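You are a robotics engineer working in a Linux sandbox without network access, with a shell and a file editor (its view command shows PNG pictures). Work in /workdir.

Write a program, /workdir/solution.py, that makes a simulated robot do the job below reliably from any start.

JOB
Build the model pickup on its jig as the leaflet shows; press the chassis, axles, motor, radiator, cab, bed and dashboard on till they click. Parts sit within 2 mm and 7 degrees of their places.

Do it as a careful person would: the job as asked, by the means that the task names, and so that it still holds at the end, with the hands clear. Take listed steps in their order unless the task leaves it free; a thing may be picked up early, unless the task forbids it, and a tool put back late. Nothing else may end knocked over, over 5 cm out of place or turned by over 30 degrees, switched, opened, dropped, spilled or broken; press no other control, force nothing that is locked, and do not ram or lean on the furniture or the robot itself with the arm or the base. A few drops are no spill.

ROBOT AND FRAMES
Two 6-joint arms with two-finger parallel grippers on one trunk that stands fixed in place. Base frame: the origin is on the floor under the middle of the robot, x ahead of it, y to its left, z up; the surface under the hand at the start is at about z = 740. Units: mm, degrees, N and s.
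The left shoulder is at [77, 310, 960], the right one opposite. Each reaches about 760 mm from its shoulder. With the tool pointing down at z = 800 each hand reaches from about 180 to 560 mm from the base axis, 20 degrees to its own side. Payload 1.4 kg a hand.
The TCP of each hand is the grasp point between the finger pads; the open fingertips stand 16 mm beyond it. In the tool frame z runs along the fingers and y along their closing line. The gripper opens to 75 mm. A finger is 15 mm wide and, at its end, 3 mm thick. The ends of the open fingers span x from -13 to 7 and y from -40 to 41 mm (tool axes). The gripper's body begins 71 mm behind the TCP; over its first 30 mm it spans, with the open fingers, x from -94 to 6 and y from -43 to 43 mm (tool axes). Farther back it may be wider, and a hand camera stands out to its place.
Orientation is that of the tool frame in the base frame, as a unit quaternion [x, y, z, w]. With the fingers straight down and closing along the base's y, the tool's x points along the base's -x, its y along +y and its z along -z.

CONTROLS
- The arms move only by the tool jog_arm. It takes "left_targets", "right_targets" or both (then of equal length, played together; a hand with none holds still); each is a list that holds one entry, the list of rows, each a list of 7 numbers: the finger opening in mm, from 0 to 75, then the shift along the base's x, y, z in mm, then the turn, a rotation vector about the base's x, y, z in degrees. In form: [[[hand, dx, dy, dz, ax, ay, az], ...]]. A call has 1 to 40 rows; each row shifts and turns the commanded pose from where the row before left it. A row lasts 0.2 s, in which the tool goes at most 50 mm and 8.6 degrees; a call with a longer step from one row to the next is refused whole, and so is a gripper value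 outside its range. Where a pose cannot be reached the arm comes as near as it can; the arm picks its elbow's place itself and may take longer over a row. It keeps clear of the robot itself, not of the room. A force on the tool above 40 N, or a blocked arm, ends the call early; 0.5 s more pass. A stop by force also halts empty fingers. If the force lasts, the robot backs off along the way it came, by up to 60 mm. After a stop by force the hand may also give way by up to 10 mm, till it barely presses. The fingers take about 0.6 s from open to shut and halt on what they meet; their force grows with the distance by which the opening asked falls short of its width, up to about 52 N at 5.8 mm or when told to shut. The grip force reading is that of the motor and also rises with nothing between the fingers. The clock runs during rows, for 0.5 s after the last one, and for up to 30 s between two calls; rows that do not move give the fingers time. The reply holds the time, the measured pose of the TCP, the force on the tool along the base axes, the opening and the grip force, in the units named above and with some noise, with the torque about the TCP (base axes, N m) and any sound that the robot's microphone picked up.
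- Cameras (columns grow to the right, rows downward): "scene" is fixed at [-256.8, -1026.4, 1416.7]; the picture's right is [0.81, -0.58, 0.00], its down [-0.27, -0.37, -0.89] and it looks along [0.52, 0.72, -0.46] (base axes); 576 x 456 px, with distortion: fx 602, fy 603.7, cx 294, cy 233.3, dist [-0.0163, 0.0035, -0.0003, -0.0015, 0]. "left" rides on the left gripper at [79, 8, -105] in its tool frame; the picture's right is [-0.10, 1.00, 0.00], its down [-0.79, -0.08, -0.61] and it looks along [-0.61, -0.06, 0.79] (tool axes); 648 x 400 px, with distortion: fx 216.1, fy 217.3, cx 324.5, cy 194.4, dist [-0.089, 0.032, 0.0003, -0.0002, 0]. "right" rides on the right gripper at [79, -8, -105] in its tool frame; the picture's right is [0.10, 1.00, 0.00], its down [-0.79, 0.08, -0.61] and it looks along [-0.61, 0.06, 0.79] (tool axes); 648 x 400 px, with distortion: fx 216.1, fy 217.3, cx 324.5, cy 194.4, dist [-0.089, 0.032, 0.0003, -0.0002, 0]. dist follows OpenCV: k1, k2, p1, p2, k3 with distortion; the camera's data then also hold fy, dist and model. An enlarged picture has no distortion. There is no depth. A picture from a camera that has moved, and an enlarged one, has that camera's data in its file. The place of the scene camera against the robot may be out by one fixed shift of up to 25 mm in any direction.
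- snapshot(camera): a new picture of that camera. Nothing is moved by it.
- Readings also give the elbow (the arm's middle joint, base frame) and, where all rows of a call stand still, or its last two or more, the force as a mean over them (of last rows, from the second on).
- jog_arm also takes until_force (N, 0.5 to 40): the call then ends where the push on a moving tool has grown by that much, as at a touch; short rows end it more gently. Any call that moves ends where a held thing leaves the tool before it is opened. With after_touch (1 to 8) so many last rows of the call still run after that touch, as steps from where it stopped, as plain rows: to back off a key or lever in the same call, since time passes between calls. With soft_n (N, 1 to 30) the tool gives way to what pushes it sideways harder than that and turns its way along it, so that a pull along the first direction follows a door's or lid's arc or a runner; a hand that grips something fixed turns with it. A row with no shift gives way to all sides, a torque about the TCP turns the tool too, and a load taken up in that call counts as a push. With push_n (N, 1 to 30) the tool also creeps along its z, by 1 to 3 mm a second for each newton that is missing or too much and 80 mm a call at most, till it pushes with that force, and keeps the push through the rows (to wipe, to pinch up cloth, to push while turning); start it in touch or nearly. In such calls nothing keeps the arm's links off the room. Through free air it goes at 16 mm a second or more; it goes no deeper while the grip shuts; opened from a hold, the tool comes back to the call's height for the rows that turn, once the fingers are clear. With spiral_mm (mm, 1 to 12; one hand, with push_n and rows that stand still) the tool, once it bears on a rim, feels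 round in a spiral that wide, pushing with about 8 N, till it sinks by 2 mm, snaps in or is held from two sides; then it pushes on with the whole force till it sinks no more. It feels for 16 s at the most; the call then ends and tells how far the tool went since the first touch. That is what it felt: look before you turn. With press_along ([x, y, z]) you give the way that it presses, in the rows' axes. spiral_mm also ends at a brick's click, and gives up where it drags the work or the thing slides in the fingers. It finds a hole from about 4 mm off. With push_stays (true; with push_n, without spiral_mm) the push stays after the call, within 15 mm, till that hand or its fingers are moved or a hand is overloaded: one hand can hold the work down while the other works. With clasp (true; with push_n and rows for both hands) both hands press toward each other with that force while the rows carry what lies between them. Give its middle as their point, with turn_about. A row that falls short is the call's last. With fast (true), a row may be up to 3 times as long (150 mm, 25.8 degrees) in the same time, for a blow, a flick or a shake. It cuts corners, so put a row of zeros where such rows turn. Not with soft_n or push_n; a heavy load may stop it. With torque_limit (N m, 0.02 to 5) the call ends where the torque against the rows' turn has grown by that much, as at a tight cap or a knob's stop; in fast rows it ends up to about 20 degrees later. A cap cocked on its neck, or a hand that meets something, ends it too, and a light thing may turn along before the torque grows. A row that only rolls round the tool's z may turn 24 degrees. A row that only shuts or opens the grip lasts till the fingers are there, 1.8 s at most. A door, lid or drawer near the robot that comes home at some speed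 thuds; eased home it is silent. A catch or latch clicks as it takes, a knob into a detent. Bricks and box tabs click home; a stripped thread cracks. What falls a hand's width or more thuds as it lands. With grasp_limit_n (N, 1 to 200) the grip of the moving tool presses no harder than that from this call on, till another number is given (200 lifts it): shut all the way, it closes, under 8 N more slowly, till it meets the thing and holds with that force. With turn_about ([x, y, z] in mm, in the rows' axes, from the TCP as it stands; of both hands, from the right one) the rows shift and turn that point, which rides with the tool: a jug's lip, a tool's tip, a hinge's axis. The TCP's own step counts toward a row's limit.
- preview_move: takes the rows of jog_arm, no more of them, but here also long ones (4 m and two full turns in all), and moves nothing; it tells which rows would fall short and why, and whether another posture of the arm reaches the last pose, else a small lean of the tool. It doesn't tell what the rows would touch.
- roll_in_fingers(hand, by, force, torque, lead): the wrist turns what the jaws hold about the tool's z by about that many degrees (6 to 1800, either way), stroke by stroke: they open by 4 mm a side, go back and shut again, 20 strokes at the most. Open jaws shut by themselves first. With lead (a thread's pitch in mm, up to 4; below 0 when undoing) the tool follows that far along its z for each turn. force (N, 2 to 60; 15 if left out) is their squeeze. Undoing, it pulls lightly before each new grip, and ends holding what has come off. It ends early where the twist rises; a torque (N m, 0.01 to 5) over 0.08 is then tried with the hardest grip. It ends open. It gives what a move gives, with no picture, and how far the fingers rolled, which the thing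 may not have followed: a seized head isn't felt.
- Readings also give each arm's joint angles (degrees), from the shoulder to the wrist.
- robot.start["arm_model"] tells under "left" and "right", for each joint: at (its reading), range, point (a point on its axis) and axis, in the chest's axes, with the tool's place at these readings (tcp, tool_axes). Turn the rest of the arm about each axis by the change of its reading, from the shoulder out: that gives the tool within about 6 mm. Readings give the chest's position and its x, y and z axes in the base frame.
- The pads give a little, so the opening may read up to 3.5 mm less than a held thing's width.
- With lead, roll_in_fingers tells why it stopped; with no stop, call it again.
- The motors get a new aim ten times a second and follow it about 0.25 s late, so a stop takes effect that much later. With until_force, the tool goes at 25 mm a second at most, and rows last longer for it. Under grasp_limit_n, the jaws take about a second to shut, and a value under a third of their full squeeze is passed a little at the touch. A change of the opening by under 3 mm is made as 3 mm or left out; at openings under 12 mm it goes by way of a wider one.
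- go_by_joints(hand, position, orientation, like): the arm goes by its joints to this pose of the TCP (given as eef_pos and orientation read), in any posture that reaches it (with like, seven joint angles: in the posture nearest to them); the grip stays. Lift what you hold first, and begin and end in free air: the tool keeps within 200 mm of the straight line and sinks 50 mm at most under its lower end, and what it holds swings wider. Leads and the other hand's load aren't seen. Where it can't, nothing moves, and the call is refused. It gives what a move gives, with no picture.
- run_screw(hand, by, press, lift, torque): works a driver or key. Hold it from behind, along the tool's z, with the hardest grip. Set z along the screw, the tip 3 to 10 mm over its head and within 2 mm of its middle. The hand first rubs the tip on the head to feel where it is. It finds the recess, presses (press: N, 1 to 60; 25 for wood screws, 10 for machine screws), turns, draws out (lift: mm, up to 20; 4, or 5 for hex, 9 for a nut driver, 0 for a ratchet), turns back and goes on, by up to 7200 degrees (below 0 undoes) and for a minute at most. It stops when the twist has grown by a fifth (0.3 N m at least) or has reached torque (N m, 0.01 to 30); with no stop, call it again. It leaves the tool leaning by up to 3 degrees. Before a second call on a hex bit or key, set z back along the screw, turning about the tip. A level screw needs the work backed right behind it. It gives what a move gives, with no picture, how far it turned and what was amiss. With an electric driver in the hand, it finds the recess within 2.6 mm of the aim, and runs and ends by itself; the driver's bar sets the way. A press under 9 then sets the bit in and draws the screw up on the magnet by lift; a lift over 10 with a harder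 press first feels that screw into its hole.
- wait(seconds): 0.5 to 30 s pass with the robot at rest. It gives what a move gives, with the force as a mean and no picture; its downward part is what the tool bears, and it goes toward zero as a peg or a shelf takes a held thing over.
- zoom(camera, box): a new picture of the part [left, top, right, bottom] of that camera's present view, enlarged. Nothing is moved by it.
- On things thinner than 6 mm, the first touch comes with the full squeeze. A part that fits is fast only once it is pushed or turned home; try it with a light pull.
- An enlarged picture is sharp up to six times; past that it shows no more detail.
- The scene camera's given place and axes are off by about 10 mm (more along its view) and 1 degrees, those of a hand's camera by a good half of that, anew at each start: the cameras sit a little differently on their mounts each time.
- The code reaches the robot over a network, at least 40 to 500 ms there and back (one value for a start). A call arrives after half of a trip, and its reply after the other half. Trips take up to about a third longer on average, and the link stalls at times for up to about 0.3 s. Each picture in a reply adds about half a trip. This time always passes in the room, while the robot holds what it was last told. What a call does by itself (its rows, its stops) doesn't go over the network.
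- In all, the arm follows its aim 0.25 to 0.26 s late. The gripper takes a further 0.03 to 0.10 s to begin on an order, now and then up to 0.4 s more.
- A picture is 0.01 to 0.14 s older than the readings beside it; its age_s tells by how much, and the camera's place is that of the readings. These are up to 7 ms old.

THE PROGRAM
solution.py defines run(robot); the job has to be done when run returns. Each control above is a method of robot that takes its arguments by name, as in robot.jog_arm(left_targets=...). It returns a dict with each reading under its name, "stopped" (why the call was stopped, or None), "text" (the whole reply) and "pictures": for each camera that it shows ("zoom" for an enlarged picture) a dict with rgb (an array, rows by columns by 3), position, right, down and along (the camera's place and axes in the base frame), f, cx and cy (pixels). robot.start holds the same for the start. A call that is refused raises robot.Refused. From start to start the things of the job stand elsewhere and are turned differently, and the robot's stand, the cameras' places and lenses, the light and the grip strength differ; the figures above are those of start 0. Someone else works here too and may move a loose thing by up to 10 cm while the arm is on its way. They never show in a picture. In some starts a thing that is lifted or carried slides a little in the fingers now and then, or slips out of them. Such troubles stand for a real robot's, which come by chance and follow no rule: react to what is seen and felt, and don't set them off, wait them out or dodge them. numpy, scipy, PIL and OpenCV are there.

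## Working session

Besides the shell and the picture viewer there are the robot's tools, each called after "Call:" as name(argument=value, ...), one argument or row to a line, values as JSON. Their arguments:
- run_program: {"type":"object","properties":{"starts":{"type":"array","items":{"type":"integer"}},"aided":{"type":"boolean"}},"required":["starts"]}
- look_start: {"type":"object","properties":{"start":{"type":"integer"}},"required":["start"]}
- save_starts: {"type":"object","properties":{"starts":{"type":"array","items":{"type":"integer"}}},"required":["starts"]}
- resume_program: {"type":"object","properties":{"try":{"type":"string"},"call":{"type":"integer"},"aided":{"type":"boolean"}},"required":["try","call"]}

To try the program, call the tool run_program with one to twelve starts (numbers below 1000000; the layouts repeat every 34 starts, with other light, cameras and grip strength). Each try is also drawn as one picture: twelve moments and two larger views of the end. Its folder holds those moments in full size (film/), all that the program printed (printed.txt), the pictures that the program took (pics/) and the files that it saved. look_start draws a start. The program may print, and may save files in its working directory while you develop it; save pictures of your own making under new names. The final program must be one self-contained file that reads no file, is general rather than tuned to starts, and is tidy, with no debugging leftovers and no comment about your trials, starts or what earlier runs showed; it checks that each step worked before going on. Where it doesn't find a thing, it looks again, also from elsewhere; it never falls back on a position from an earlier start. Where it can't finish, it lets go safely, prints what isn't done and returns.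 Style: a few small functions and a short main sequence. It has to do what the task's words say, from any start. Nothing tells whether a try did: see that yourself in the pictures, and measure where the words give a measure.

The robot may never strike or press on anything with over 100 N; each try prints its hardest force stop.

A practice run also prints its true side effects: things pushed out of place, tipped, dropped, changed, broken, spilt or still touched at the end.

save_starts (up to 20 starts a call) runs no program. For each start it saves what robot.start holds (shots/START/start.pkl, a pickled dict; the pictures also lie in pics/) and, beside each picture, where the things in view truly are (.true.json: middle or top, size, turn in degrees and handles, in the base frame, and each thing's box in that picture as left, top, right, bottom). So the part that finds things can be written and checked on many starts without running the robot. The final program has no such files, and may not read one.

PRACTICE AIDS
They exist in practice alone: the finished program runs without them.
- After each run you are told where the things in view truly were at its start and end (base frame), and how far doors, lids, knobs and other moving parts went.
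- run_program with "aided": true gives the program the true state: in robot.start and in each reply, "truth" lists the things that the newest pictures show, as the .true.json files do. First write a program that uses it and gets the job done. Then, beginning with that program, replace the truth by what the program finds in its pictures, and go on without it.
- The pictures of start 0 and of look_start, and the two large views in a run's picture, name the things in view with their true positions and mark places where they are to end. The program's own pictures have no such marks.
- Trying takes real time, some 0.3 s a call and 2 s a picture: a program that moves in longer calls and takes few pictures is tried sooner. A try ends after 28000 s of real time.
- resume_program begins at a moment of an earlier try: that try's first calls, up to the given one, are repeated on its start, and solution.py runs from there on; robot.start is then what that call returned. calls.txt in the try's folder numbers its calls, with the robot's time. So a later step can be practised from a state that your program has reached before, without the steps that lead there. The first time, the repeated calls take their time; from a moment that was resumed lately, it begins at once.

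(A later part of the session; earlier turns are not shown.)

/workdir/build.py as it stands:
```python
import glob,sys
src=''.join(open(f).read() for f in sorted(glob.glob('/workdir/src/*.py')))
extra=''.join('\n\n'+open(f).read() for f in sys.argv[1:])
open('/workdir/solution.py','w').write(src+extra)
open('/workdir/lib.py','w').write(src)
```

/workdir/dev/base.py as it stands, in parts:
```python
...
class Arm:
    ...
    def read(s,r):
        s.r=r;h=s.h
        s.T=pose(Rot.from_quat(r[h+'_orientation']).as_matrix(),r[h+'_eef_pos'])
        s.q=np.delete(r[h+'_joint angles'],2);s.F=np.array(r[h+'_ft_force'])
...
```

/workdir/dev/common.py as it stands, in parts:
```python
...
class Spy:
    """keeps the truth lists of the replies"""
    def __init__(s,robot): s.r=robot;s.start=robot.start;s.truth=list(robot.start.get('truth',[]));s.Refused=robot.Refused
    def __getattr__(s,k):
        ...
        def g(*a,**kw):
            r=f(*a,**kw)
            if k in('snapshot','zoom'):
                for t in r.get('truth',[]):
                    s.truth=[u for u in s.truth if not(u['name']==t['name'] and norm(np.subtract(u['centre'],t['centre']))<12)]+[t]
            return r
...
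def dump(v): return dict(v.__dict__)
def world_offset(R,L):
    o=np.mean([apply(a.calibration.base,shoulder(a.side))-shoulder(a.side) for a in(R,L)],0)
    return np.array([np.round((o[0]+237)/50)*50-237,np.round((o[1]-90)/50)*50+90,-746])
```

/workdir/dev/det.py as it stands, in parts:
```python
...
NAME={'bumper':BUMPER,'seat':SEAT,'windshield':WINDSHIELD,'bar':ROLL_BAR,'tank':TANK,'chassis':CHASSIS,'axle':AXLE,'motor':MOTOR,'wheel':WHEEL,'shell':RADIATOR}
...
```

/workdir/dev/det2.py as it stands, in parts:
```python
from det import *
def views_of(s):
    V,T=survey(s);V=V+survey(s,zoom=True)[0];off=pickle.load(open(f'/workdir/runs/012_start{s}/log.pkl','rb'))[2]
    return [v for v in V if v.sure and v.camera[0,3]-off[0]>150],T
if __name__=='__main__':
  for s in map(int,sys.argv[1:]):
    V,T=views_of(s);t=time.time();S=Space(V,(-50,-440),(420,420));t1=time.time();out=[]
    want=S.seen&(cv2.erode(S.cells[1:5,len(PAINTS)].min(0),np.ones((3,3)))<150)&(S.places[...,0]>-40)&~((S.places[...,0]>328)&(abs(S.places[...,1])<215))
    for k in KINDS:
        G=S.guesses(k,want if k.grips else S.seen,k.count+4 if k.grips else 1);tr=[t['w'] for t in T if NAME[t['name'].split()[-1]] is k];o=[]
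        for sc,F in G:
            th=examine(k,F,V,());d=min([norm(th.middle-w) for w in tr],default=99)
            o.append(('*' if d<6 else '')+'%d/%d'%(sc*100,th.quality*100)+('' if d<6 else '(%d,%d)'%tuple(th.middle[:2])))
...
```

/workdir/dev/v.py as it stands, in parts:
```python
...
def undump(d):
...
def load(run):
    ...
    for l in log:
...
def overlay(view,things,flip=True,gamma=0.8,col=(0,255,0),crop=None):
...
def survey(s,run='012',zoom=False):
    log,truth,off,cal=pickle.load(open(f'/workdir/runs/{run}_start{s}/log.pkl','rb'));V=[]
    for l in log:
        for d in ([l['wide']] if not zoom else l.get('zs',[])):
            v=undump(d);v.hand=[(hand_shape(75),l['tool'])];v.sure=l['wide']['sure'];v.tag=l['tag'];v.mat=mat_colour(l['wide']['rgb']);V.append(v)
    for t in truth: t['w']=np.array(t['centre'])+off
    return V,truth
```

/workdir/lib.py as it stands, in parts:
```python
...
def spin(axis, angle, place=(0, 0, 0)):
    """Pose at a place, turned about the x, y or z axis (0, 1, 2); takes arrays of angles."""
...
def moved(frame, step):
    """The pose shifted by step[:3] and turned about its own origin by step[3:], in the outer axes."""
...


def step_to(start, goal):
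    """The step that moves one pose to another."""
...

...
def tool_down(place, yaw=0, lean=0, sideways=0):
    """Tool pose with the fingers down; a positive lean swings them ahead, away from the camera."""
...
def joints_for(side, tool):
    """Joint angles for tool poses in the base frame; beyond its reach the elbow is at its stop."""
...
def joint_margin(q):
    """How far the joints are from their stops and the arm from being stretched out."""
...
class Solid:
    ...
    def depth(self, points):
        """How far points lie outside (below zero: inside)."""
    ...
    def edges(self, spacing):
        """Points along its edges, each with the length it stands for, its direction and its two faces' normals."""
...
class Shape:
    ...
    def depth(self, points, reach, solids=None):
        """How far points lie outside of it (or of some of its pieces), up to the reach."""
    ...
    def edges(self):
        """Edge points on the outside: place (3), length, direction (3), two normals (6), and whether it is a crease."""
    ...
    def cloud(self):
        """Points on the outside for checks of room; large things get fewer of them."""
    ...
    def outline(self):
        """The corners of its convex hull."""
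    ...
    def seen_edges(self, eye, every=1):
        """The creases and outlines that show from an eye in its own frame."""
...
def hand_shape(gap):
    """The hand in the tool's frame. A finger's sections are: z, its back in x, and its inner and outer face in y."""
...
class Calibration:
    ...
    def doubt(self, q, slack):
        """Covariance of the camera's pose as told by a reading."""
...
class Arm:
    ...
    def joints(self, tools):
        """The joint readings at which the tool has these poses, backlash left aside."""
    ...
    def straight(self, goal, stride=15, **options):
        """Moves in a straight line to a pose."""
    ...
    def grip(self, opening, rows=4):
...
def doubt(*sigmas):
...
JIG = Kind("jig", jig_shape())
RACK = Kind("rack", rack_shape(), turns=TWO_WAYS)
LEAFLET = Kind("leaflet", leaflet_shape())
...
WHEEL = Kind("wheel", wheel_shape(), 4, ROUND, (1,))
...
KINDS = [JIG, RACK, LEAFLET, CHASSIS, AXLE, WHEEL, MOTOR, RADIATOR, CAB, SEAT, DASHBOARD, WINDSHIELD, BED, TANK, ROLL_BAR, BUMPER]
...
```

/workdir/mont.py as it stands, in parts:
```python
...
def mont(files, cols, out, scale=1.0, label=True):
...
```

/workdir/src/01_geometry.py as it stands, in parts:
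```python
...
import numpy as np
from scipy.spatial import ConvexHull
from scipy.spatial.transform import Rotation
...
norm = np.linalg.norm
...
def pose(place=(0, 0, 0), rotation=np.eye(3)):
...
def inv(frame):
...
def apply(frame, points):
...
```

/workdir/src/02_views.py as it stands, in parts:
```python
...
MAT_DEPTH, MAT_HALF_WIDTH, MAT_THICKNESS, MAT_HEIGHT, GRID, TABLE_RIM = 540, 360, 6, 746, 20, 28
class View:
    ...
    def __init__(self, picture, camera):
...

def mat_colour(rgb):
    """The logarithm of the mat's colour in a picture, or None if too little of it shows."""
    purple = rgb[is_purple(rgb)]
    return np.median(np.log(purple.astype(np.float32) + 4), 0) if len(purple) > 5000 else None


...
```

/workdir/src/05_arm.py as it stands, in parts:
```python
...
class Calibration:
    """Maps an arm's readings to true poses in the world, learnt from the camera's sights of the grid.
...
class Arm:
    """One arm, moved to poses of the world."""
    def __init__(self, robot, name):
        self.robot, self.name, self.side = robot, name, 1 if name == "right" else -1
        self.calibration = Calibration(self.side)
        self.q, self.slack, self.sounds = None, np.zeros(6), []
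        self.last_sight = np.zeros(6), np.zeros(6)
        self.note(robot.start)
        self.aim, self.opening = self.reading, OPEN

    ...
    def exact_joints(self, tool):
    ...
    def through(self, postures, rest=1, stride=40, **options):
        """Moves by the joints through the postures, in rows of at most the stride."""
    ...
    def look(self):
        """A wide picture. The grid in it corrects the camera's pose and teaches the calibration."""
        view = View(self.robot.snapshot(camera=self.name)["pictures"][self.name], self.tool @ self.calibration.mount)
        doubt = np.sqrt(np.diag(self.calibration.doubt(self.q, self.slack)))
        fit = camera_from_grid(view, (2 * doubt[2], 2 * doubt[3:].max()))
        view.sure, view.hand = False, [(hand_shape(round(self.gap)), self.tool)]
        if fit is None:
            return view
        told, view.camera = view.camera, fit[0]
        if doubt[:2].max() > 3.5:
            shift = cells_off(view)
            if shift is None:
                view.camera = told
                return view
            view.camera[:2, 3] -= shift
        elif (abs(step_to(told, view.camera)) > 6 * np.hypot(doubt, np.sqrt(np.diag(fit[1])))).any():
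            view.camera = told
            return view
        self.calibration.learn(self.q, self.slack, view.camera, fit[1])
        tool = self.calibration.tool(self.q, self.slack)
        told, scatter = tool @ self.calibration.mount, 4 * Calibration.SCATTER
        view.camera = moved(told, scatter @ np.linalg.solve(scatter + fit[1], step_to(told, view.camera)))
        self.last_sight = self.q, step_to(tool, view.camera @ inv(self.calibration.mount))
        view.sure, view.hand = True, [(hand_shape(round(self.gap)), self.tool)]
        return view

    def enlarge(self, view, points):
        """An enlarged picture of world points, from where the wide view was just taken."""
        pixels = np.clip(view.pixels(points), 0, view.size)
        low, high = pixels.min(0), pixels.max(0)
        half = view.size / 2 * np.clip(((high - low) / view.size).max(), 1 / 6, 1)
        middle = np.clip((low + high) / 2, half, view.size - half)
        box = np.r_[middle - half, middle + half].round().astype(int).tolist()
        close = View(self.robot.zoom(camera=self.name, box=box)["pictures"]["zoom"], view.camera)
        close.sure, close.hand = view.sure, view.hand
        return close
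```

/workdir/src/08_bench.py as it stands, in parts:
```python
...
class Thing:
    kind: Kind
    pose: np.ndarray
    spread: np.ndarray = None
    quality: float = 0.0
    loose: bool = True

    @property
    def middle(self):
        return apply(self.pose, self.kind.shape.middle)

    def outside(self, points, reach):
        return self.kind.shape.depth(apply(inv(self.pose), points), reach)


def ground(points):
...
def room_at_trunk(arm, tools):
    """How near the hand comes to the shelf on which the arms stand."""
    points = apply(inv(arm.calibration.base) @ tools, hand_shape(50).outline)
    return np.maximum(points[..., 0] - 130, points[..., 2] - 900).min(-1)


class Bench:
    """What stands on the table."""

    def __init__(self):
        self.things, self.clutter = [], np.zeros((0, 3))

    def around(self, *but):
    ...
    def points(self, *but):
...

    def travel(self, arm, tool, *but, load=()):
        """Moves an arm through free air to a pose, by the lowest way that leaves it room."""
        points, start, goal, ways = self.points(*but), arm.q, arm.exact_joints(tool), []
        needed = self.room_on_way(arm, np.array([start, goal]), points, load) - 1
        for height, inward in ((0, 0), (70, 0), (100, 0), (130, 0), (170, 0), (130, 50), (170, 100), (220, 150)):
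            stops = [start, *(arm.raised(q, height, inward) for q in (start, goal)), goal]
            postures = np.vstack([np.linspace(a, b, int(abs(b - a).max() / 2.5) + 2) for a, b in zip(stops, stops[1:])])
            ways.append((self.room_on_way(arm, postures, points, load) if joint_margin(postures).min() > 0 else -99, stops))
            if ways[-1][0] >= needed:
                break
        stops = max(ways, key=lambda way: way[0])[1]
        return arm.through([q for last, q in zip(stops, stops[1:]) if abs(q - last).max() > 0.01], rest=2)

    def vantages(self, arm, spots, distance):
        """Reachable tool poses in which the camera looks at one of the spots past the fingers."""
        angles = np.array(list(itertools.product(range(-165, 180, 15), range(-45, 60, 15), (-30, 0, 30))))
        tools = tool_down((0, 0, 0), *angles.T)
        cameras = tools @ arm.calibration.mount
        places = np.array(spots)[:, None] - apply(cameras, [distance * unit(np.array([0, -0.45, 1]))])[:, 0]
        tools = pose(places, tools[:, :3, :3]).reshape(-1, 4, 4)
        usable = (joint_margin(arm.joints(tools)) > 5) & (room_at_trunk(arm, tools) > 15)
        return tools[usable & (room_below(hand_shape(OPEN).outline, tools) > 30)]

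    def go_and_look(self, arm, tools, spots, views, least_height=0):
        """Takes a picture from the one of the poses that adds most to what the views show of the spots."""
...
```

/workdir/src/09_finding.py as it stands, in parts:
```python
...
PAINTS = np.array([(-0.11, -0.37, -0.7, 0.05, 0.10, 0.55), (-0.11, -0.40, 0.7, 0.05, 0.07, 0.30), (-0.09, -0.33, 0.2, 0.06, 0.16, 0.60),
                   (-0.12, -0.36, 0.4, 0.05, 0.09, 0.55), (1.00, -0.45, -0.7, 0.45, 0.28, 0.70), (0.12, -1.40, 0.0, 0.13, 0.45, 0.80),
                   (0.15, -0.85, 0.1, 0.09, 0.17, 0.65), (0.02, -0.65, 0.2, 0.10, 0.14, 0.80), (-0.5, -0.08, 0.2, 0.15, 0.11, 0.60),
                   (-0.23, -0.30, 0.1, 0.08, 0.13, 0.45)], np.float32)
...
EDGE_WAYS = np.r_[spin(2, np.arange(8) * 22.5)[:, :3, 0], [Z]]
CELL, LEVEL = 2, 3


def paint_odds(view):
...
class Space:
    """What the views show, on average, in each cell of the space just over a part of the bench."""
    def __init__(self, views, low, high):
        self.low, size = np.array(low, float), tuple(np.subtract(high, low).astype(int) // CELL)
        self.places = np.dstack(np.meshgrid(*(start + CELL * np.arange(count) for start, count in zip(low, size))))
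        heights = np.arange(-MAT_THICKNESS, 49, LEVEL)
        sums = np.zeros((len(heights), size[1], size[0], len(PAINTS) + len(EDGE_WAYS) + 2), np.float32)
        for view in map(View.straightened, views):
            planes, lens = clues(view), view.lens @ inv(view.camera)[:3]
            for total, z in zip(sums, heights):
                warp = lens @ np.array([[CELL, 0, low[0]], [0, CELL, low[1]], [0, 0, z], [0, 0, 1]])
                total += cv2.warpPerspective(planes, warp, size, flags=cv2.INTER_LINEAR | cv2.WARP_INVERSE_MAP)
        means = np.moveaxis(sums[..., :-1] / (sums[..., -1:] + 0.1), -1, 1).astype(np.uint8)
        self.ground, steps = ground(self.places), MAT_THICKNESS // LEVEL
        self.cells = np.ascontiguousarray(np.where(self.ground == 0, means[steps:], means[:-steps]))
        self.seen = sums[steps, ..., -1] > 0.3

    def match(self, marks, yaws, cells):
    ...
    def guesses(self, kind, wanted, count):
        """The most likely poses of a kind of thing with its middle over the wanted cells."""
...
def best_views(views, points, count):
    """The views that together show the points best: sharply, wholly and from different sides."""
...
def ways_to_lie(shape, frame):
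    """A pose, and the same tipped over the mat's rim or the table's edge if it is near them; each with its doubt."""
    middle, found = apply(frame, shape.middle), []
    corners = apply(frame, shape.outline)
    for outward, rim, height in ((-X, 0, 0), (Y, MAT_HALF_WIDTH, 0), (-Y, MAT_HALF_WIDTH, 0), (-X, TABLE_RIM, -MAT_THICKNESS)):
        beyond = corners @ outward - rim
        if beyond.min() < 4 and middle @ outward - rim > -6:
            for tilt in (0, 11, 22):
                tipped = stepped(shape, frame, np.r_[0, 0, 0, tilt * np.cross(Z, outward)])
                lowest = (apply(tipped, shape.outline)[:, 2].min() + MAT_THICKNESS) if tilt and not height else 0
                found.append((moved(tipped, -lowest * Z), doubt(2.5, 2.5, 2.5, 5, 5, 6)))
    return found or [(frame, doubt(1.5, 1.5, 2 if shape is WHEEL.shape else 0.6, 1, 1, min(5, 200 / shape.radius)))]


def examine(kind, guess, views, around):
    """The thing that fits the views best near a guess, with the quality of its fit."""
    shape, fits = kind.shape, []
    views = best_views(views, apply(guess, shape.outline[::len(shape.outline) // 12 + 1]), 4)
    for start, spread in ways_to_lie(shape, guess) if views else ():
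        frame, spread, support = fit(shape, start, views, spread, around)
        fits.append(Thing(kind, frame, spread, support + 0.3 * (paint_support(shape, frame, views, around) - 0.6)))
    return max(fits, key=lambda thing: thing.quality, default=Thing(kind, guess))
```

```bash
cd /workdir && python - <<'E'
import re
p='src/09_finding.py';s=open(p).read()
s=s.replace('''    return found or [(frame, doubt(1.5, 1.5, 2 if shape is WHEEL.shape else 0.6, 1, 1, min(5, 200 / shape.radius)))]
''','''    loose = np.clip(shape.radius / 25, 1.5, 6)
    spread = doubt(loose, loose, 2 if shape is WHEEL.shape else 0.6, *np.minimum((1, 1, 5), np.array((50, 50, 200)) / shape.radius))
    return found or [(frame @ pose(shift * Y), spread) for shift in (range(-50, 51, 20) if shape is LEAFLET.shape else (0,))]
''')
s=s.replace('''    views = best_views(views, apply(guess, shape.outline[::len(shape.outline) // 12 + 1]), 4)
''','''    points = apply(guess, shape.cloud[::len(shape.cloud) // 30])
    views = best_views(views, points[points[:, 2] < 120], 4)
''')
s=s.replace("for outward, rim, height in ((-X, 0, 0), (Y, MAT_HALF_WIDTH, 0), (-Y, MAT_HALF_WIDTH, 0), (-X, TABLE_RIM, -MAT_THICKNESS)):","for outward, rim, height in RIMS:")
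s=s.replace("CELL, LEVEL = 2, 3\n","CELL, LEVEL = 2, 3\nRIMS = (-X, 0, 0), (Y, MAT_HALF_WIDTH, 0), (-Y, MAT_HALF_WIDTH, 0), (-X, TABLE_RIM, -MAT_THICKNESS)\n")
s=s.replace('''        self.seen = sums[steps, ..., -1] > 0.3
''','''        self.seen = (sums[steps, ..., -1] > 0.3) & (self.places[..., 0] > -TABLE_RIM - 12)

    def beside(self, things, margin):
        """The cells that lie by a margin outside of the things' footprints."""
        covered = np.zeros(self.seen.shape, np.uint8)
        for thing in things:
            cv2.fillConvexPoly(covered, np.rint((thing.footprint - self.low) / CELL).astype(np.int32), 1)
        return cv2.distanceTransform(1 - covered, cv2.DIST_L2, 3) * CELL > margin

    def unexplained(self, things):
        """The cells in or near which there is something other than the things."""
        bare = cv2.erode(self.cells[1:5, len(PAINTS)].min(0), np.ones((3, 3))) > 150
        return self.seen & ~bare & self.beside(things, 4)

    def clutter(self, things):
        """Points of whatever else stands here: no view sees the bare bench through them."""
        solid = (self.cells[1:, len(PAINTS)] < 25) & self.seen & self.beside(things, 12) & (self.places[..., 0] > 5 - TABLE_RIM)
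        solid = np.array([cv2.morphologyEx(level.astype(np.uint8), cv2.MORPH_OPEN, np.ones((3, 3))) for level in solid])
        levels = np.cumprod(solid, 0).sum(0)[::2, ::2]
        tops = np.where(levels == len(solid), 90, (levels + 1) * LEVEL) * (levels > 0)
        return np.vstack([np.c_[self.places[::2, ::2][tops > z], np.full((tops > z).sum(), z + 3)] for z in range(0, 90, 6)])
''')
s+='''

def clash(first, second):
    """Whether two things cannot both be there."""
    (low, high), (other_low, other_high) = first.heights, second.heights
    if {first.kind, second.kind} == {WHEEL, RACK} or low > other_high or other_low > high:
        return False
    shared = cv2.intersectConvexConvex(first.footprint, second.footprint)[0]
    return shared > 0.25 * min(cv2.contourArea(first.footprint), cv2.contourArea(second.footprint))


def choose(candidates, missing):
    """The candidates that together explain the pictures best, with no more of a kind than are missing."""
    candidates = [thing for thing in candidates if thing.quality > 0.45]
    if not candidates:
        return []
    rows = [[thing.kind is kind for thing in candidates] for kind in missing]
    rows += [[thing in pair for thing in candidates] for pair in itertools.combinations(candidates, 2) if clash(*pair)]
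    most = [*missing.values(), *[1] * (len(rows) - len(missing))]
    gains = np.array([(thing.quality - 0.4) * thing.kind.shape.radius ** 0.5 for thing in candidates])
    taken = milp(-gains, integrality=1, bounds=(0, 1), constraints=(np.array(rows, float), 0, most)).x
    return [thing for thing, share in zip(candidates, taken) if share > 0.5]


def find_things(space, views, missing, known):
    """Finds things, so many of each kind as are missing, beside those that are known."""
    candidates, found = [], []
    for _ in range(3):
        there = known + found
        for kind, count in missing.items():
            wanted = space.unexplained([thing for thing in there if (thing.kind, kind) != (RACK, WHEEL)]) if kind.grips else space.seen
            for _, guess in space.guesses(kind, wanted, count + 2):
                candidate = examine(kind, guess, views, [(thing.kind.shape, thing.pose) for thing in there])
                if not any(clash(candidate, thing) for thing in known):
                    candidates.append(candidate)
        found = choose(candidates, missing)
        if sum(thing.quality > 0.57 for thing in found) == sum(missing.values()):
            break
    return found
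'''
open(p,'w').write(s)
p='src/08_bench.py';s=open(p).read()
s=s.replace('''    def outside(self, points, reach):
        return self.kind.shape.depth(apply(inv(self.pose), points), reach)
''','''    @property
    def footprint(self):
        return cv2.convexHull(apply(self.pose, self.kind.shape.outline)[:, :2].astype(np.float32))[:, 0]

    @property
    def heights(self):
        return np.percentile(apply(self.pose, self.kind.shape.outline)[:, 2], (0, 100))
''')
s=s.replace('''    points = apply(inv(arm.calibration.base) @ tools, hand_shape(50).outline)
    return np.maximum(points[..., 0] - 130, points[..., 2] - 900).min(-1)''','''    points = apply(inv(arm.calibration.base) @ tools, np.r_[hand_shape(50).outline, hand_shape(50).edges[::25, :3]])
    return np.minimum(np.maximum(points[..., 0] - 162, points[..., 2] - 858), points[..., 0] - 130).min(-1)''')
s=s.replace('''        return tools[usable & (room''','''        usable &= (inv(arm.calibration.base) @ tools @ arm.calibration.mount)[:, 0, 3] > 175
        return tools[usable & (room''')
open(p,'w').write(s)
p='src/01_geometry.py';s=open(p).read()
s=s.replace("from scipy.spatial import ConvexHull","from scipy.optimize import milp\nfrom scipy.spatial import ConvexHull")
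open(p,'w').write(s)
E
python build.py && cat > dev/inv.py <<'E'
from det2 import *
def picture(S,things,clutter,name):
    im=np.dstack([S.cells[2,len(PAINTS)]]*3).copy();un=S.unexplained(things);im[un,0]=0
    im=cv2.resize(im,None,fx=2,fy=2)
    for p in clutter: cv2.circle(im,tuple((p[:2]-S.low).astype(int).tolist()),1,(0,0,int(100+p[2]*1.7)),-1)
    for t in things:
        cv2.polylines(im,[(t.footprint-S.low).astype(np.int32)],True,(0,255,0));cv2.putText(im,'%s%d'%(t.kind.name[:4],t.quality*100),tuple((t.middle[:2]-S.low).astype(int).tolist()),0,.4,(255,0,255))
    cv2.imwrite(name,im)
if __name__=='__main__':
  for s in map(int,sys.argv[1:]):
    V,T=views_of(s);t=time.time();S=Space(V,(-50,-460),(430,440));t1=time.time()
    fx=find_things(S,V,{LEAFLET:1},[]);fx+=find_things(S,V,{JIG:1,RACK:1},fx);t2=time.time()
    P=find_things(S,V,{k:k.count for k in KINDS if k.grips},fx);o=[]
    for th in fx+P:
        tr=[t['w'] for t in T if NAME[t['name'].split()[-1]] is th.kind];d=min([norm(th.middle-w) for w in tr],default=-1)
        if d>4 or th.quality<.57 or th.pose[2,2]<.95 and th.kind not in(WHEEL,): o.append('%s q%d d%.0f z%.2f(%d,%d)'%(th.kind.name,th.quality*100,d,th.pose[2,2],*th.middle[:2]))
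    C=S.clutter(fx+P);picture(S,fx+P,C,'inv%d.png'%s)
    print(s,'%.1f %.1f %.1f'%(t1-t,t2-t1,time.time()-t2),len(fx),len(P),len(C),'; '.join(o),flush=True)
E
cd dev && export OMP_NUM_THREADS=1 OPENBLAS_NUM_THREADS=1 && (python inv.py 0 3 4 5 6 & python inv.py 7 8 10 15 18; wait)
```

```text
7 9.9 2.4 25.7 3 19 6781 chassis q76 d6 z-1.00(85,0); motor q55 d1 z1.00(140,237); radiator q60 d1 z0.00(96,167); cab q76 d-1 z-1.00(332,-265); windshield q68 d4 z-0.29(-30,-141); bumper q59 d4 z-0.00(13,74)
0 8.8 3.0 28.4 3 18 3932 chassis q74 d5 z-1.00(85,0); radiator q63 d1 z-0.02(10,22); cab q74 d-1 z-1.00(281,-184); tank q67 d2 z0.93(102,-377); bumper q51 d1 z1.00(14,356)
8 8.7 2.4 15.7 3 19 1520 chassis q79 d5 z-1.00(84,0); radiator q75 d1 z0.01(29,170); cab q79 d-1 z-1.00(171,-165); seat q69 d1 z0.03(-27,-60)
3 9.7 2.4 13.8 3 19 3681 chassis q80 d6 z-1.00(2,48); axle q79 d0 z-1.00(284,98); radiator q71 d0 z0.01(102,103); cab q77 d-1 z-1.00(270,-199)
10 9.0 1.9 21.6 3 19 5213 chassis q74 d6 z-1.00(44,50); radiator q53 d1 z0.01(304,-40); cab q76 d-1 z-1.00(211,-245); dashboard q53 d-1 z1.00(10,-150); bumper q67 d6 z-0.99(135,382)
4 7.9 2.2 23.2 3 19 8109 chassis q80 d5 z-1.00(85,0); axle q79 d1 z-1.00(255,174); radiator q68 d1 z0.00(77,184); cab q78 d-1 z-1.00(267,-236); bumper q55 d1 z-0.04(-24,211)
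15 6.6 2.3 23.9 3 19 9384 chassis q77 d5 z-1.00(85,0); motor q51 d1 z1.00(372,260); radiator q65 d0 z0.01(18,241); cab q75 d-1 z-1.00(237,-165); bed q51 d-1 z1.00(126,-384); bumper q51 d1 z0.98(289,378)
5 9.7 2.7 26.9 3 19 11877 chassis q81 d6 z-1.00(128,-30); axle q82 d1 z-1.00(291,50); radiator q78 d0 z-0.01(82,194); cab q79 d-1 z-1.00(241,-181); bed q53 d-1 z0.99(150,-375); seat q56 d1 z1.00(302,-90)
18 9.6 2.4 22.3 3 19 10797 motor q55 d1 z1.00(4,43); radiator q57 d1 z0.01(68,156); cab q72 d-1 z-1.00(269,-198); seat q55 d1 z1.00(7,-196); bumper q62 d1 z0.94(133,363)
6 9.6 2.4 21.7 3 19 10415 chassis q73 d6 z-1.00(85,0); axle q69 d1 z-1.00(267,162); radiator q66 d1 z0.08(-9,19); cab q70 d-1 z-1.00(269,-199); seat q51 d1 z1.00(137,112); seat q55 d2 z1.00(306,65)
```

```bash
cd /workdir/dev && python ../mont.py ../m.png 2 0.8 inv0.png inv5.png
```

```text
(no output)
```

View /workdir/m.png

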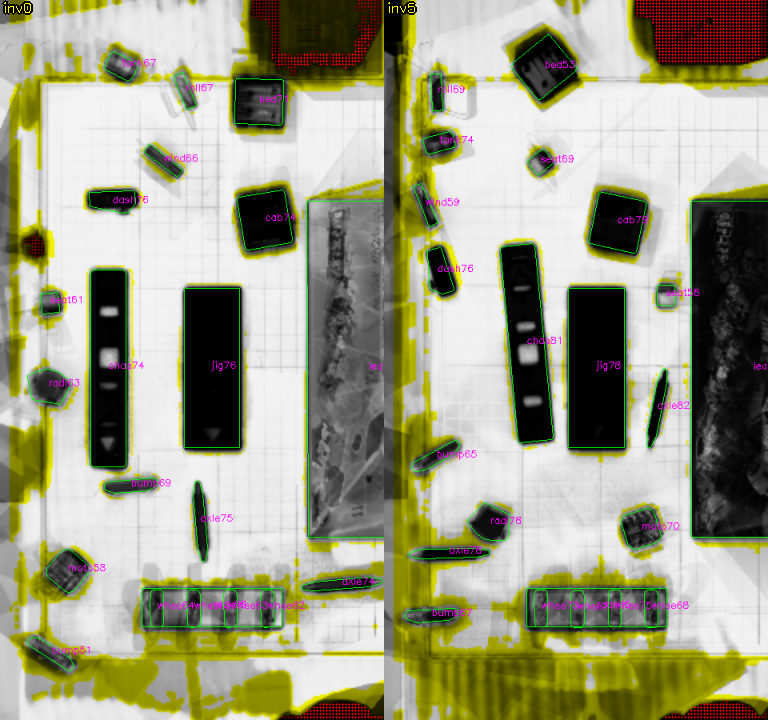

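```bash
cd /workdir && python - <<'E'
p='src/09_finding.py';s=open(p).read()
s=s.replace("    gains = np.array([(thing.quality - 0.4) * thing.kind.shape.radius ** 0.5 for thing in candidates])\n","    gains = np.array([thing.evidence for thing in candidates])\n")
open(p,'w').write(s)
p='src/08_bench.py';s=open(p).read()
s=s.replace('''    @property
    def footprint(self):''','''    @property
    def evidence(self):
        """How much of the pictures it explains; parts stand upright more often than not."""
        eyes = apply(inv(self.pose), self.middle + 500 * (spin(2, [0, 120, 240]) @ spin(1, 30))[:, :3, 2])
        length = np.mean([self.kind.shape.seen_edges(eye)[:, 3].sum() for eye in eyes])
        return (self.quality - 0.4 + 0.04 * (self.pose[2, 2] > 0.9)) * length ** 0.6

    @property
    def footprint(self):''')
s=s.replace('''        self.things, self.clutter = [], np.zeros((0, 3))
''','''        self.things, self.clutter, self.views = [], np.zeros((0, 3)), []
''')
open(p,'w').write(s)
p='src/05_arm.py';s=open(p).read()
s=s.replace('''        view.sure, view.hand = False, [(hand_shape(round(self.gap)), self.tool)]
''','''        view.sure, view.hand = False, [(hand_shape(round(self.gap)), self.tool)]
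        view.mat = self.mat = mat_colour(view.rgb, self.mat)
''')
s=s.replace("self.q, self.slack, self.sounds = None, np.zeros(6), []","self.q, self.slack, self.sounds, self.mat = None, np.zeros(6), [], np.log([90, 80, 120], dtype=np.float32)")
s=s.replace('''    def enlarge(self, view, points):
        """An enlarged picture of world points, from where the wide view was just taken."""
        pixels = np.clip(view.pixels(points), 0, view.size)
''','''    def enlarge(self, view, pixels):
        """An enlarged picture that holds some pixels of the wide view that was just taken."""
        pixels = np.clip(pixels, 0, view.size)
''')
s=s.replace("close.sure, close.hand = view.sure, view.hand","close.sure, close.hand, close.mat = view.sure, view.hand, view.mat")
open(p,'w').write(s)
p='src/02_views.py';s=open(p).read()
s=s.replace('''def mat_colour(rgb):
    """The logarithm of the mat's colour in a picture, or None if too little of it shows."""''','''def mat_colour(rgb, otherwise):
    """The logarithm of the mat's colour in a picture, if enough of it shows."""''').replace("if len(purple) > 5000 else None","if len(purple) > 5000 else otherwise")
open(p,'w').write(s)
p='dev/v.py';s=open(p).read()
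s=s.replace("mat_colour(l['wide']['rgb'])","mat_colour(l['wide']['rgb'],None)")
open(p,'w').write(s)
E
cat > src/10_survey.py <<'E'


# ---------------------------------------------------------------- taking stock

FIRST_LOOKS = [((310, 200, 970), 0, -5, 0), ((330, 330, 940), 50, -5, 0), ((300, 120, 930), -50, -5, 15),
               ((380, 200, 920), 0, 15, -20), ((350, 80, 900), 100, 0, 0)]
BENCH_LOW, BENCH_HIGH = (-50, -460), (430, 440)


def parked(arm):
    """The tool's pose, in the base frame, when the arm is out of the way."""
    return tool_down((250, -430 * arm.side, 1000))


def get_bearings(bench):
    """Lets each arm learn from the mat's grid where it is, from high up, and finds the leaflet that stands in its way."""
    for arm in bench.arms:
        arm.through([joints_for(arm.side, parked(arm))])
    for arm in bench.arms:
        for place, yaw, lean, sideways in FIRST_LOOKS:
            tool = tool_down(np.multiply(place, (1, -arm.side, 1)), yaw * arm.side, lean, sideways * arm.side)
            arm.through([joints_for(arm.side, tool)])
            bench.views += [view for view in [arm.look()] if view.sure]
        arm.through([joints_for(arm.side, parked(arm))])
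    bench.things += find_things(Space(bench.views, (100, -350), (450, 350)), bench.views, {LEAFLET: 1}, [])


def look_over(bench, spots, looks):
    """Takes so many pictures of the spots with each arm that they concern, each with two enlargements."""
    for arm in bench.arms:
        own = spots[spots[:, 1] * arm.side < 50]
        if not len(own):
            continue
        tools = bench.vantages(arm, own[::len(own) // 12 + 1], 270)
        for _ in range(looks):
            view = bench.go_and_look(arm, tools, own, bench.views, 90)
            if view and view.sure:
                bench.views += [view, *(arm.enlarge(view, view.size * [(left, 0), (left + 0.5, 0.5)]) for left in (0, 0.5))]


def take_stock(bench):
    """Looks over the whole bench and finds all things that are not yet built in."""
    spots = np.array([(x, y, 10.0) for x in range(0, 381, 95) for y in range(-380, 381, 95)])
    look_over(bench, spots[room_from(bench.things, spots) > 0], 7)
    space = Space(bench.views, BENCH_LOW, BENCH_HIGH)
    bench.things += find_things(space, bench.views, {JIG: 1, RACK: 1}, bench.things)
    bench.things += find_things(space, bench.views, {kind: kind.count for kind in KINDS if kind.grips}, bench.things)
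    bench.clutter = space.clutter(bench.things)


def room_from(things, spots):
    """How far spots lie outside of the things' footprints."""
    return np.array([min((-cv2.pointPolygonTest(footprint, tuple(spot[:2].tolist()), True) for footprint in footprints), default=99)
                     for footprints in [[thing.footprint for thing in things]] for spot in spots])
E
python - <<'E'
p='/workdir/src/08_bench.py';s=open(p).read()
s=s.replace('''    def __init__(self):
        self.things,''','''    def __init__(self, arms):
        self.arms = arms
        self.things,''')
s=s.replace('''        points, start, goal, ways = self.points(*but), arm.q, arm.exact_joints(tool), []
''','''        for other in self.arms:
            if other is not arm and norm(other.reading[:3, 3] - parked(other)[:3, 3]) > 50:
                self.travel(other, other.calibration.base @ parked(other), *but, clear=False) if clear else None
        points, start, goal, ways = self.points(*but), arm.q, arm.exact_joints(tool), []
''').replace("def travel(self, arm, tool, *but, load=()):","def travel(self, arm, tool, *but, load=(), clear=True):")
open(p,'w').write(s)
E
cat >> dev/common.py <<'E'
def save_state(bench,name='state.pkl',**more):
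    st=dict(things=[(t.kind.name,t.pose,t.spread,t.quality,t.loose) for t in bench.things],clutter=bench.clutter,
            arms=[{k:v for k,v in a.__dict__.items() if k not in('robot','calibration','reply')} for a in bench.arms],cal=[a.calibration.__dict__ for a in bench.arms],**more)
    pickle.dump(st,open(name,'wb'))
def load_state(robot,name):
    st=pickle.load(open(name,'rb'));arms=[]
    for d,c in zip(st['arms'],st['cal']):
        a=Arm.__new__(Arm);a.__dict__.update(d);a.robot=robot;a.calibration=Calibration(a.side);a.calibration.__dict__.update(c);arms.append(a)
    b=Bench(arms);K={k.name:k for k in KINDS};b.things=[Thing(K[n],*r) for n,*r in st['things']];b.clutter=st['clutter']
    return b,st
E
python - <<'E'
p='/workdir/dev/common.py';s=open(p).read()
s=s.replace("s.Refused=robot.Refused","s.Refused=robot.Refused;s.n=0").replace("            r=f(*a,**kw)\n","            s.n+=1;r=f(*a,**kw)\n")
open(p,'w').write(s)
E
cat > dev/x5.py <<'E'
def run(robot):
    robot=Spy(robot);t0=time.time();b=Bench([Arm(robot,'right'),Arm(robot,'left')])
    get_bearings(b);take_stock(b);R,L=b.arms
    b.travel(R,R.calibration.base@parked(R))
    print('calls',robot.n,'t',time.time()-t0,len(b.things),world_offset(R,L));save_state(b,calls=robot.n,off=world_offset(R,L))
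    print('; '.join('%s %d (%d,%d) z%.1f'%(t.kind.name[:5],t.quality*100,*t.middle[:2],t.pose[2,2]) for t in b.things))
E
python build.py dev/common.py dev/x5.py
```

```text
(no output)
```

Call:
run_program(
  starts=[11],
)

```text
start 11: the program ran to its end; ended at 128 s after 77 calls; force stops 0; side effects: none; picture: runs/013_start11/film.png
truly, at the start (base frame, mm): chrome truck bumper middle [282.0, 311.0, 754.0], turned 118.0 degrees; whitewall wheel middle [384.0, 311.0, 773.0], turned -90.0 degrees; whitewall wheel middle [430.0, 311.0, 773.0], turned -90.0 degrees; chrome truck bumper middle [302.0, 177.0, 754.0], turned -106.0 degrees; whitewall wheel middle [476.0, 311.0, 773.0], turned -90.0 degrees; whitewall wheel middle [522.0, 311.0, 773.0], turned -90.0 degrees; tan bucket seat middle [249.0, -246.0, 763.0], turned -165.0 degrees; tan bucket seat middle [521.0, 39.0, 763.0], turned -59.0 degrees; chrome windshield middle [398.0, -224.0, 761.0], turned -111.0 degrees; chrome roll bar middle [254.0, -293.0, 769.0], turned 125.0 degrees; white fuel tank middle [319.0, -311.0, 760.0], turned 2.0 degrees; black chassis middle [323.0, 10.0, 754.0], turned -90.0 degrees; gray axle middle [372.0, -28.0, 751.0], turned -176.0 degrees; gray axle middle [472.0, 175.0, 751.0], turned 14.0 degrees; yellow truck motor middle [383.0, 205.0, 765.0], turned -90.0 degrees; chrome radiator shell middle [264.0, 28.0, 753.0], turned -141.0 degrees
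truly, at the end (base frame, mm): chrome truck bumper middle [282.0, 311.0, 754.0], turned 118.0 degrees; whitewall wheel middle [384.0, 311.0, 773.0], turned -90.0 degrees; whitewall wheel middle [430.0, 311.0, 773.0], turned -90.0 degrees; chrome truck bumper middle [302.0, 177.0, 754.0], turned -106.0 degrees; whitewall wheel middle [476.0, 311.0, 773.0], turned -90.0 degrees; whitewall wheel middle [522.0, 311.0, 773.0], turned -90.0 degrees; tan bucket seat middle [249.0, -246.0, 763.0], turned -165.0 degrees; tan bucket seat middle [521.0, 39.0, 763.0], turned -59.0 degrees; chrome windshield middle [398.0, -224.0, 761.0], turned -111.0 degrees; chrome roll bar middle [254.0, -293.0, 769.0], turned 125.0 degrees; white fuel tank middle [319.0, -311.0, 760.0], turned 2.0 degrees; black chassis middle [323.0, 10.0, 754.0], turned -90.0 degrees; gray axle middle [372.0, -28.0, 751.0], turned -176.0 degrees; gray axle middle [472.0, 175.0, 751.0], turned 14.0 degrees; yellow truck motor middle [383.0, 205.0, 765.0], turned -90.0 degrees; chrome radiator shell middle [264.0, 28.0, 753.0], turned -141.0 degrees
calls 77 t 72.35722708702087 22 [-237.  -10. -746.]
leafl 79 (414,-1) z1.0; jig 73 (215,0) z1.0; rack 68 (216,298) z1.0; chass 70 (85,0) z1.0; axle 77 (134,-37) z1.0; axle 74 (234,164) z1.0; wheel 67 (192,301) z1.0; wheel 63 (236,300) z1.0; wheel 72 (283,301) z1.0; wheel 70 (146,300) z1.0; motor 59 (146,195) z1.0; radia 62 (26,18) z-0.1; cab 67 (249,-162) z1.0; seat 58 (11,-256) z1.0; dashb 69 (64,-211) z1.0; winds 66 (159,-233) z1.0; bed 61 (347,-303) z1.0; tank 70 (80,-320) z1.0; roll  61 (15,-303) z1.0; bumpe 68 (65,167) z1.0; seat 60 (283,29) z1.0; bumpe 65 (44,300) z1.0
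```

```bash
cd /workdir && cat > dev/x6.py <<'E'
def run(robot):
    robot=Spy(robot);b,st=load_state(robot,'/workdir/runs/013_start11/state.pkl');R,L=b.arms;log=[]
    R.grip(40)
    H=hand_shape(40)
    for lean,x in ((0,230),(40,265),(50,265),(60,265),(-25,165),(-35,165),(-45,165)):
        T=tool_down((x,-290,0),0,lean);T[2,3]=-apply(T,H.outline)[:,2].min()
        if joint_margin(R.joints(T))<1: print(lean,'unreachable',R.joints(T));continue
        b.travel(R,moved(T,(0,0,40)));R.look();R.straight(moved(T,(0,0,24)));v=R.look();out=[]
        for z in range(21,-40,-3):
            R.straight(moved(T,(0,0,z)),rest=1);t=R.tool;out.append((z,t,R.force))
            if t[2,3]-T[2,3]-z>5 or norm(step_to(t,moved(T,(0,0,z)))[3:])>2: break
        v=R.look()
        print(lean,'T z %.1f'%T[2,3],v.sure,' '.join('%d:%.1f/%.1f'%(z,t[2,3]-T[2,3],step_to(T,t)[4]) for z,t,f in out[-6:]),'| %.1f'%(R.tool[2,3]-T[2,3]));log.append((lean,T,out))
        R.straight(moved(T,(0,0,50)))
    # side pictures of the left hand
    V=[]
    b.travel(R,R.calibration.base@parked(R))
    TL=tool_down((170,60,130),0,0);b.travel(L,TL);L.look()
    for dx,dz in ((0,40),(-40,60),(40,10)):
        C=tool_down((0,0,0),90,45);cam=C@R.calibration.mount
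        C[:3,3]=TL[:3,3]+(dx,-270,80+dz)-cam[:3,3]
        if joint_margin(R.joints(C))>1:
            b.travel(R,C,clear=False);v=R.look();z=R.enlarge(v,v.pixels(apply(L.tool,hand_shape(75).outline[hand_shape(75).outline[:,2]>-170])));z.hand=v.hand=None;V.append((dump(z),L.tool,v.sure))
    pickle.dump((log,V),open('log.pkl','wb'))
    b.travel(R,R.calibration.base@parked(R),clear=False);b.travel(L,L.calibration.base@parked(L),clear=False)
    for yaw,lean in ((0,0),(90,0),(-90,0)):
        T=tool_down((330,-150,775),yaw,lean);R.through([joints_for(1,moved(T,(0,0,150)))])
        rows=[[75,0,0,-150,0,0,0]]+[[75,-5,0,0,0,0,0]]*39
        r=robot.preview_move(right_targets=[rows]);print(yaw,{k:v for k,v in r.items() if k not in('text','pictures')} if yaw==0 else '',r['text'][:500])
E
python build.py dev/common.py dev/x6.py
```

```text
(no output)
```

Call:
resume_program(
  try="013_start11",
  call=77,
)

```text
start 11: the program ran to its end; ended at 259 s after 112 calls; force stops 0; side effects: none; picture: runs/014_start11/film.png
truly, at the start (base frame, mm): chrome truck bumper middle [282.0, 311.0, 754.0], turned 118.0 degrees; whitewall wheel middle [384.0, 311.0, 773.0], turned -90.0 degrees; whitewall wheel middle [430.0, 311.0, 773.0], turned -90.0 degrees; chrome truck bumper middle [302.0, 177.0, 754.0], turned -106.0 degrees; whitewall wheel middle [476.0, 311.0, 773.0], turned -90.0 degrees; whitewall wheel middle [522.0, 311.0, 773.0], turned -90.0 degrees; tan bucket seat middle [249.0, -246.0, 763.0], turned -165.0 degrees; tan bucket seat middle [521.0, 39.0, 763.0], turned -59.0 degrees; chrome windshield middle [398.0, -224.0, 761.0], turned -111.0 degrees; chrome roll bar middle [254.0, -293.0, 769.0], turned 125.0 degrees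; white fuel tank middle [319.0, -311.0, 760.0], turned 2.0 degrees; black chassis middle [323.0, 10.0, 754.0], turned -90.0 degrees; gray axle middle [372.0, -28.0, 751.0], turned -176.0 degrees; gray axle middle [472.0, 175.0, 751.0], turned 14.0 degrees; yellow truck motor middle [383.0, 205.0, 765.0], turned -90.0 degrees; chrome radiator shell middle [264.0, 28.0, 753.0], turned -141.0 degrees
truly, at the end (base frame, mm): chrome truck bumper middle [282.0, 311.0, 754.0], turned 118.0 degrees; whitewall wheel middle [384.0, 311.0, 773.0], turned -90.0 degrees; whitewall wheel middle [430.0, 311.0, 773.0], turned -90.0 degrees; chrome truck bumper middle [302.0, 177.0, 754.0], turned -106.0 degrees; whitewall wheel middle [476.0, 311.0, 773.0], turned -90.0 degrees; whitewall wheel middle [522.0, 311.0, 773.0], turned -90.0 degrees; tan bucket seat middle [249.0, -246.0, 763.0], turned -165.0 degrees; tan bucket seat middle [521.0, 39.0, 763.0], turned -59.0 degrees; chrome windshield middle [398.0, -224.0, 761.0], turned -111.0 degrees; chrome roll bar middle [254.0, -293.0, 769.0], turned 125.0 degrees; white fuel tank middle [319.0, -311.0, 760.0], turned 2.0 degrees; black chassis middle [323.0, 10.0, 754.0], turned -90.0 degrees; gray axle middle [372.0, -28.0, 751.0], turned -176.0 degrees; gray axle middle [472.0, 175.0, 751.0], turned 14.0 degrees; yellow truck motor middle [383.0, 205.0, 765.0], turned -90.0 degrees; chrome radiator shell middle [264.0, 28.0, 753.0], turned -141.0 degrees
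0 T z 16.0 True 9:12.7/-0.2 6:9.8/-0.1 3:7.5/-0.1 0:3.5/0.0 -3:0.4/0.0 -6:-0.5/-0.1 | -0.5
40 T z 16.1 True 9:10.5/-0.2 6:8.0/-0.3 3:4.5/-0.2 0:2.7/-0.3 -3:0.3/-0.4 -6:0.1/-0.8 | 0.9
50 T z 14.9 True 9:11.5/-0.0 6:8.4/-0.0 3:5.6/-0.0 0:2.4/0.0 -3:0.4/-0.5 -6:0.3/-1.1 | 0.9
60 T z 37.5 False -3:-1.5/-0.1 -6:-4.0/-0.1 -9:-7.9/0.2 -12:-10.5/-0.0 -15:-11.1/-0.0 -18:-11.6/-0.0 | -11.6
-25 T z 16.6 True 9:12.7/-0.2 6:9.8/-0.2 3:6.0/-0.1 0:2.7/-0.1 -3:1.5/-0.2 -6:1.1/-0.1 | 1.6
-35 T z 16.0 True 21:11.0/-4.4 | 11.4
-45 unreachable [  2.5   83.26  37.13 100.12  87.84  -0.86]
0 {'stopped': None, 'right hand would fall short': "row 34, 35, 36, 37, 38, 39, 40 (row 34: the arm would meet the robot's body; short by 5.0 mm and 0.0 degrees; no clear posture reaches the last pose from here)"} right hand would fall short: row 34, 35, 36, 37, 38, 39, 40 (row 34: the arm would meet the robot's body; short by 5.0 mm and 0.0 degrees; no clear posture reaches the last pose from here)
90  right hand would fall short: row 26, 27, 28, 29, 30, 31, 32, 33, 34, 35, 36, 37, 38, 39, 40 (row 26: the arm would meet the robot's body; short by 4.0 mm and 0.0 degrees; no clear posture reaches the last pose from here)
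-90  right hand would fall short: row 18, 19, 20, 21, 22, 23, 24, 25, 26, 27, 28, 29, 30, 31, 32, 33, 34, 35, 36, 37, 38, 39, 40 (row 18: joint 6 at its end (1 is at the shoulder); short by 6.0 mm and 0.0 degrees; no clear posture reaches the last pose from here)
```

```bash
cd /workdir/dev && cat > hand2.py <<'E'
from v import *
log,V=pickle.load(open('/workdir/runs/014_start11/log.pkl','rb'))
print(len(V),[s for _,_,s in V])
ims=[]
for d,T,s in V[:2]:
    v=undump(d);v.hand=[];ims.append(overlay(v,[(hand_shape(75),T)],flip=False,gamma=0.5))
mont(ims,2,'../m.png',1.2)
E
python hand2.py
```

```text
3 [True, True, True]
```

View /workdir/m.png

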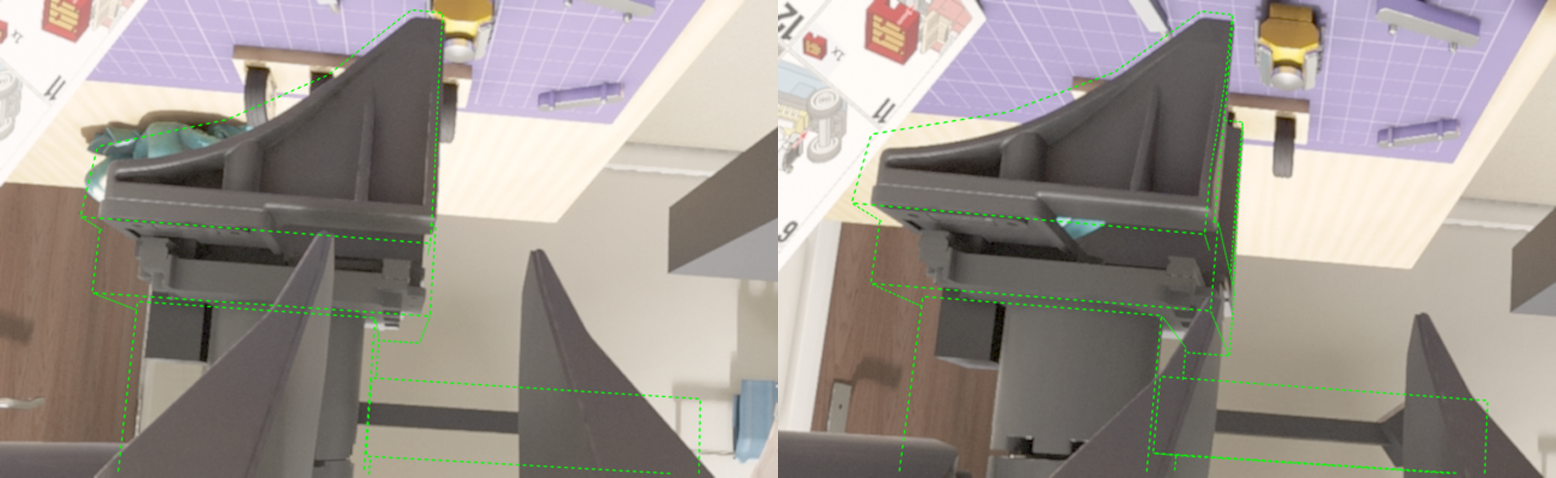

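```bash
cd /workdir && cat > dev/x6.py <<'E'
def run(robot):
    robot=Spy(robot);b,st=load_state(robot,'/workdir/runs/013_start11/state.pkl');R,L=b.arms;log=[]
    R.grip(40)
    H=hand_shape(40)
    for lean,x,y,yaw in ((55,265,-290,0),(65,265,-290,0),(75,265,-290,0),(-35,200,-290,-90),(-40,200,-290,-90),(-45,200,-290,-90),(-55,200,-290,-90)):
        T=tool_down((x,y,0),yaw,lean);T[2,3]=-apply(T,H.outline)[:,2].min()
        if joint_margin(R.joints(T))<1: print(lean,'unreachable',R.joints(T));continue
        b.travel(R,moved(T,(0,0,40)));R.look();R.straight(moved(T,(0,0,15)));v=R.look();out=[]
        for z in range(12,-50,-3):
            R.straight(moved(T,(0,0,z)),rest=1);t=R.tool;out.append((z,t,R.force))
            if t[2,3]-T[2,3]-z>6 or norm(step_to(t,moved(T,(0,0,z)))[3:])>2: break
        v=R.look()
        print(lean,'T z %.1f'%T[2,3],v.sure,' '.join('%d:%.1f/%.1f'%(z,t[2,3],norm(step_to(T,t)[3:])) for z,t,f in out[-5:]),'| %.1f'%(R.tool[2,3]));log.append((lean,T,out))
        R.straight(moved(T,(0,0,50)))
    V=[]
    b.travel(R,R.calibration.base@parked(R))
    TL=tool_down((170,60,60),0,0);b.travel(L,TL);L.look()
    for dx,dz in ((-80,40),(-40,0)):
        C=tool_down((0,0,0),90,45);cam=C@R.calibration.mount
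        C[:3,3]=TL[:3,3]+(dx,-270,120+dz)-cam[:3,3]
        if joint_margin(R.joints(C))>1:
            b.travel(R,C,clear=False);v=R.look();z=R.enlarge(v,v.pixels(apply(L.tool,[(0,0,-60),(130,0,-60),(130,0,-170),(0,0,-170)])));z.hand=v.hand=None;V.append((dump(z),L.tool,v.sure))
    pickle.dump((log,V),open('log.pkl','wb'))
E
python build.py dev/common.py dev/x6.py
```

```text
(no output)
```

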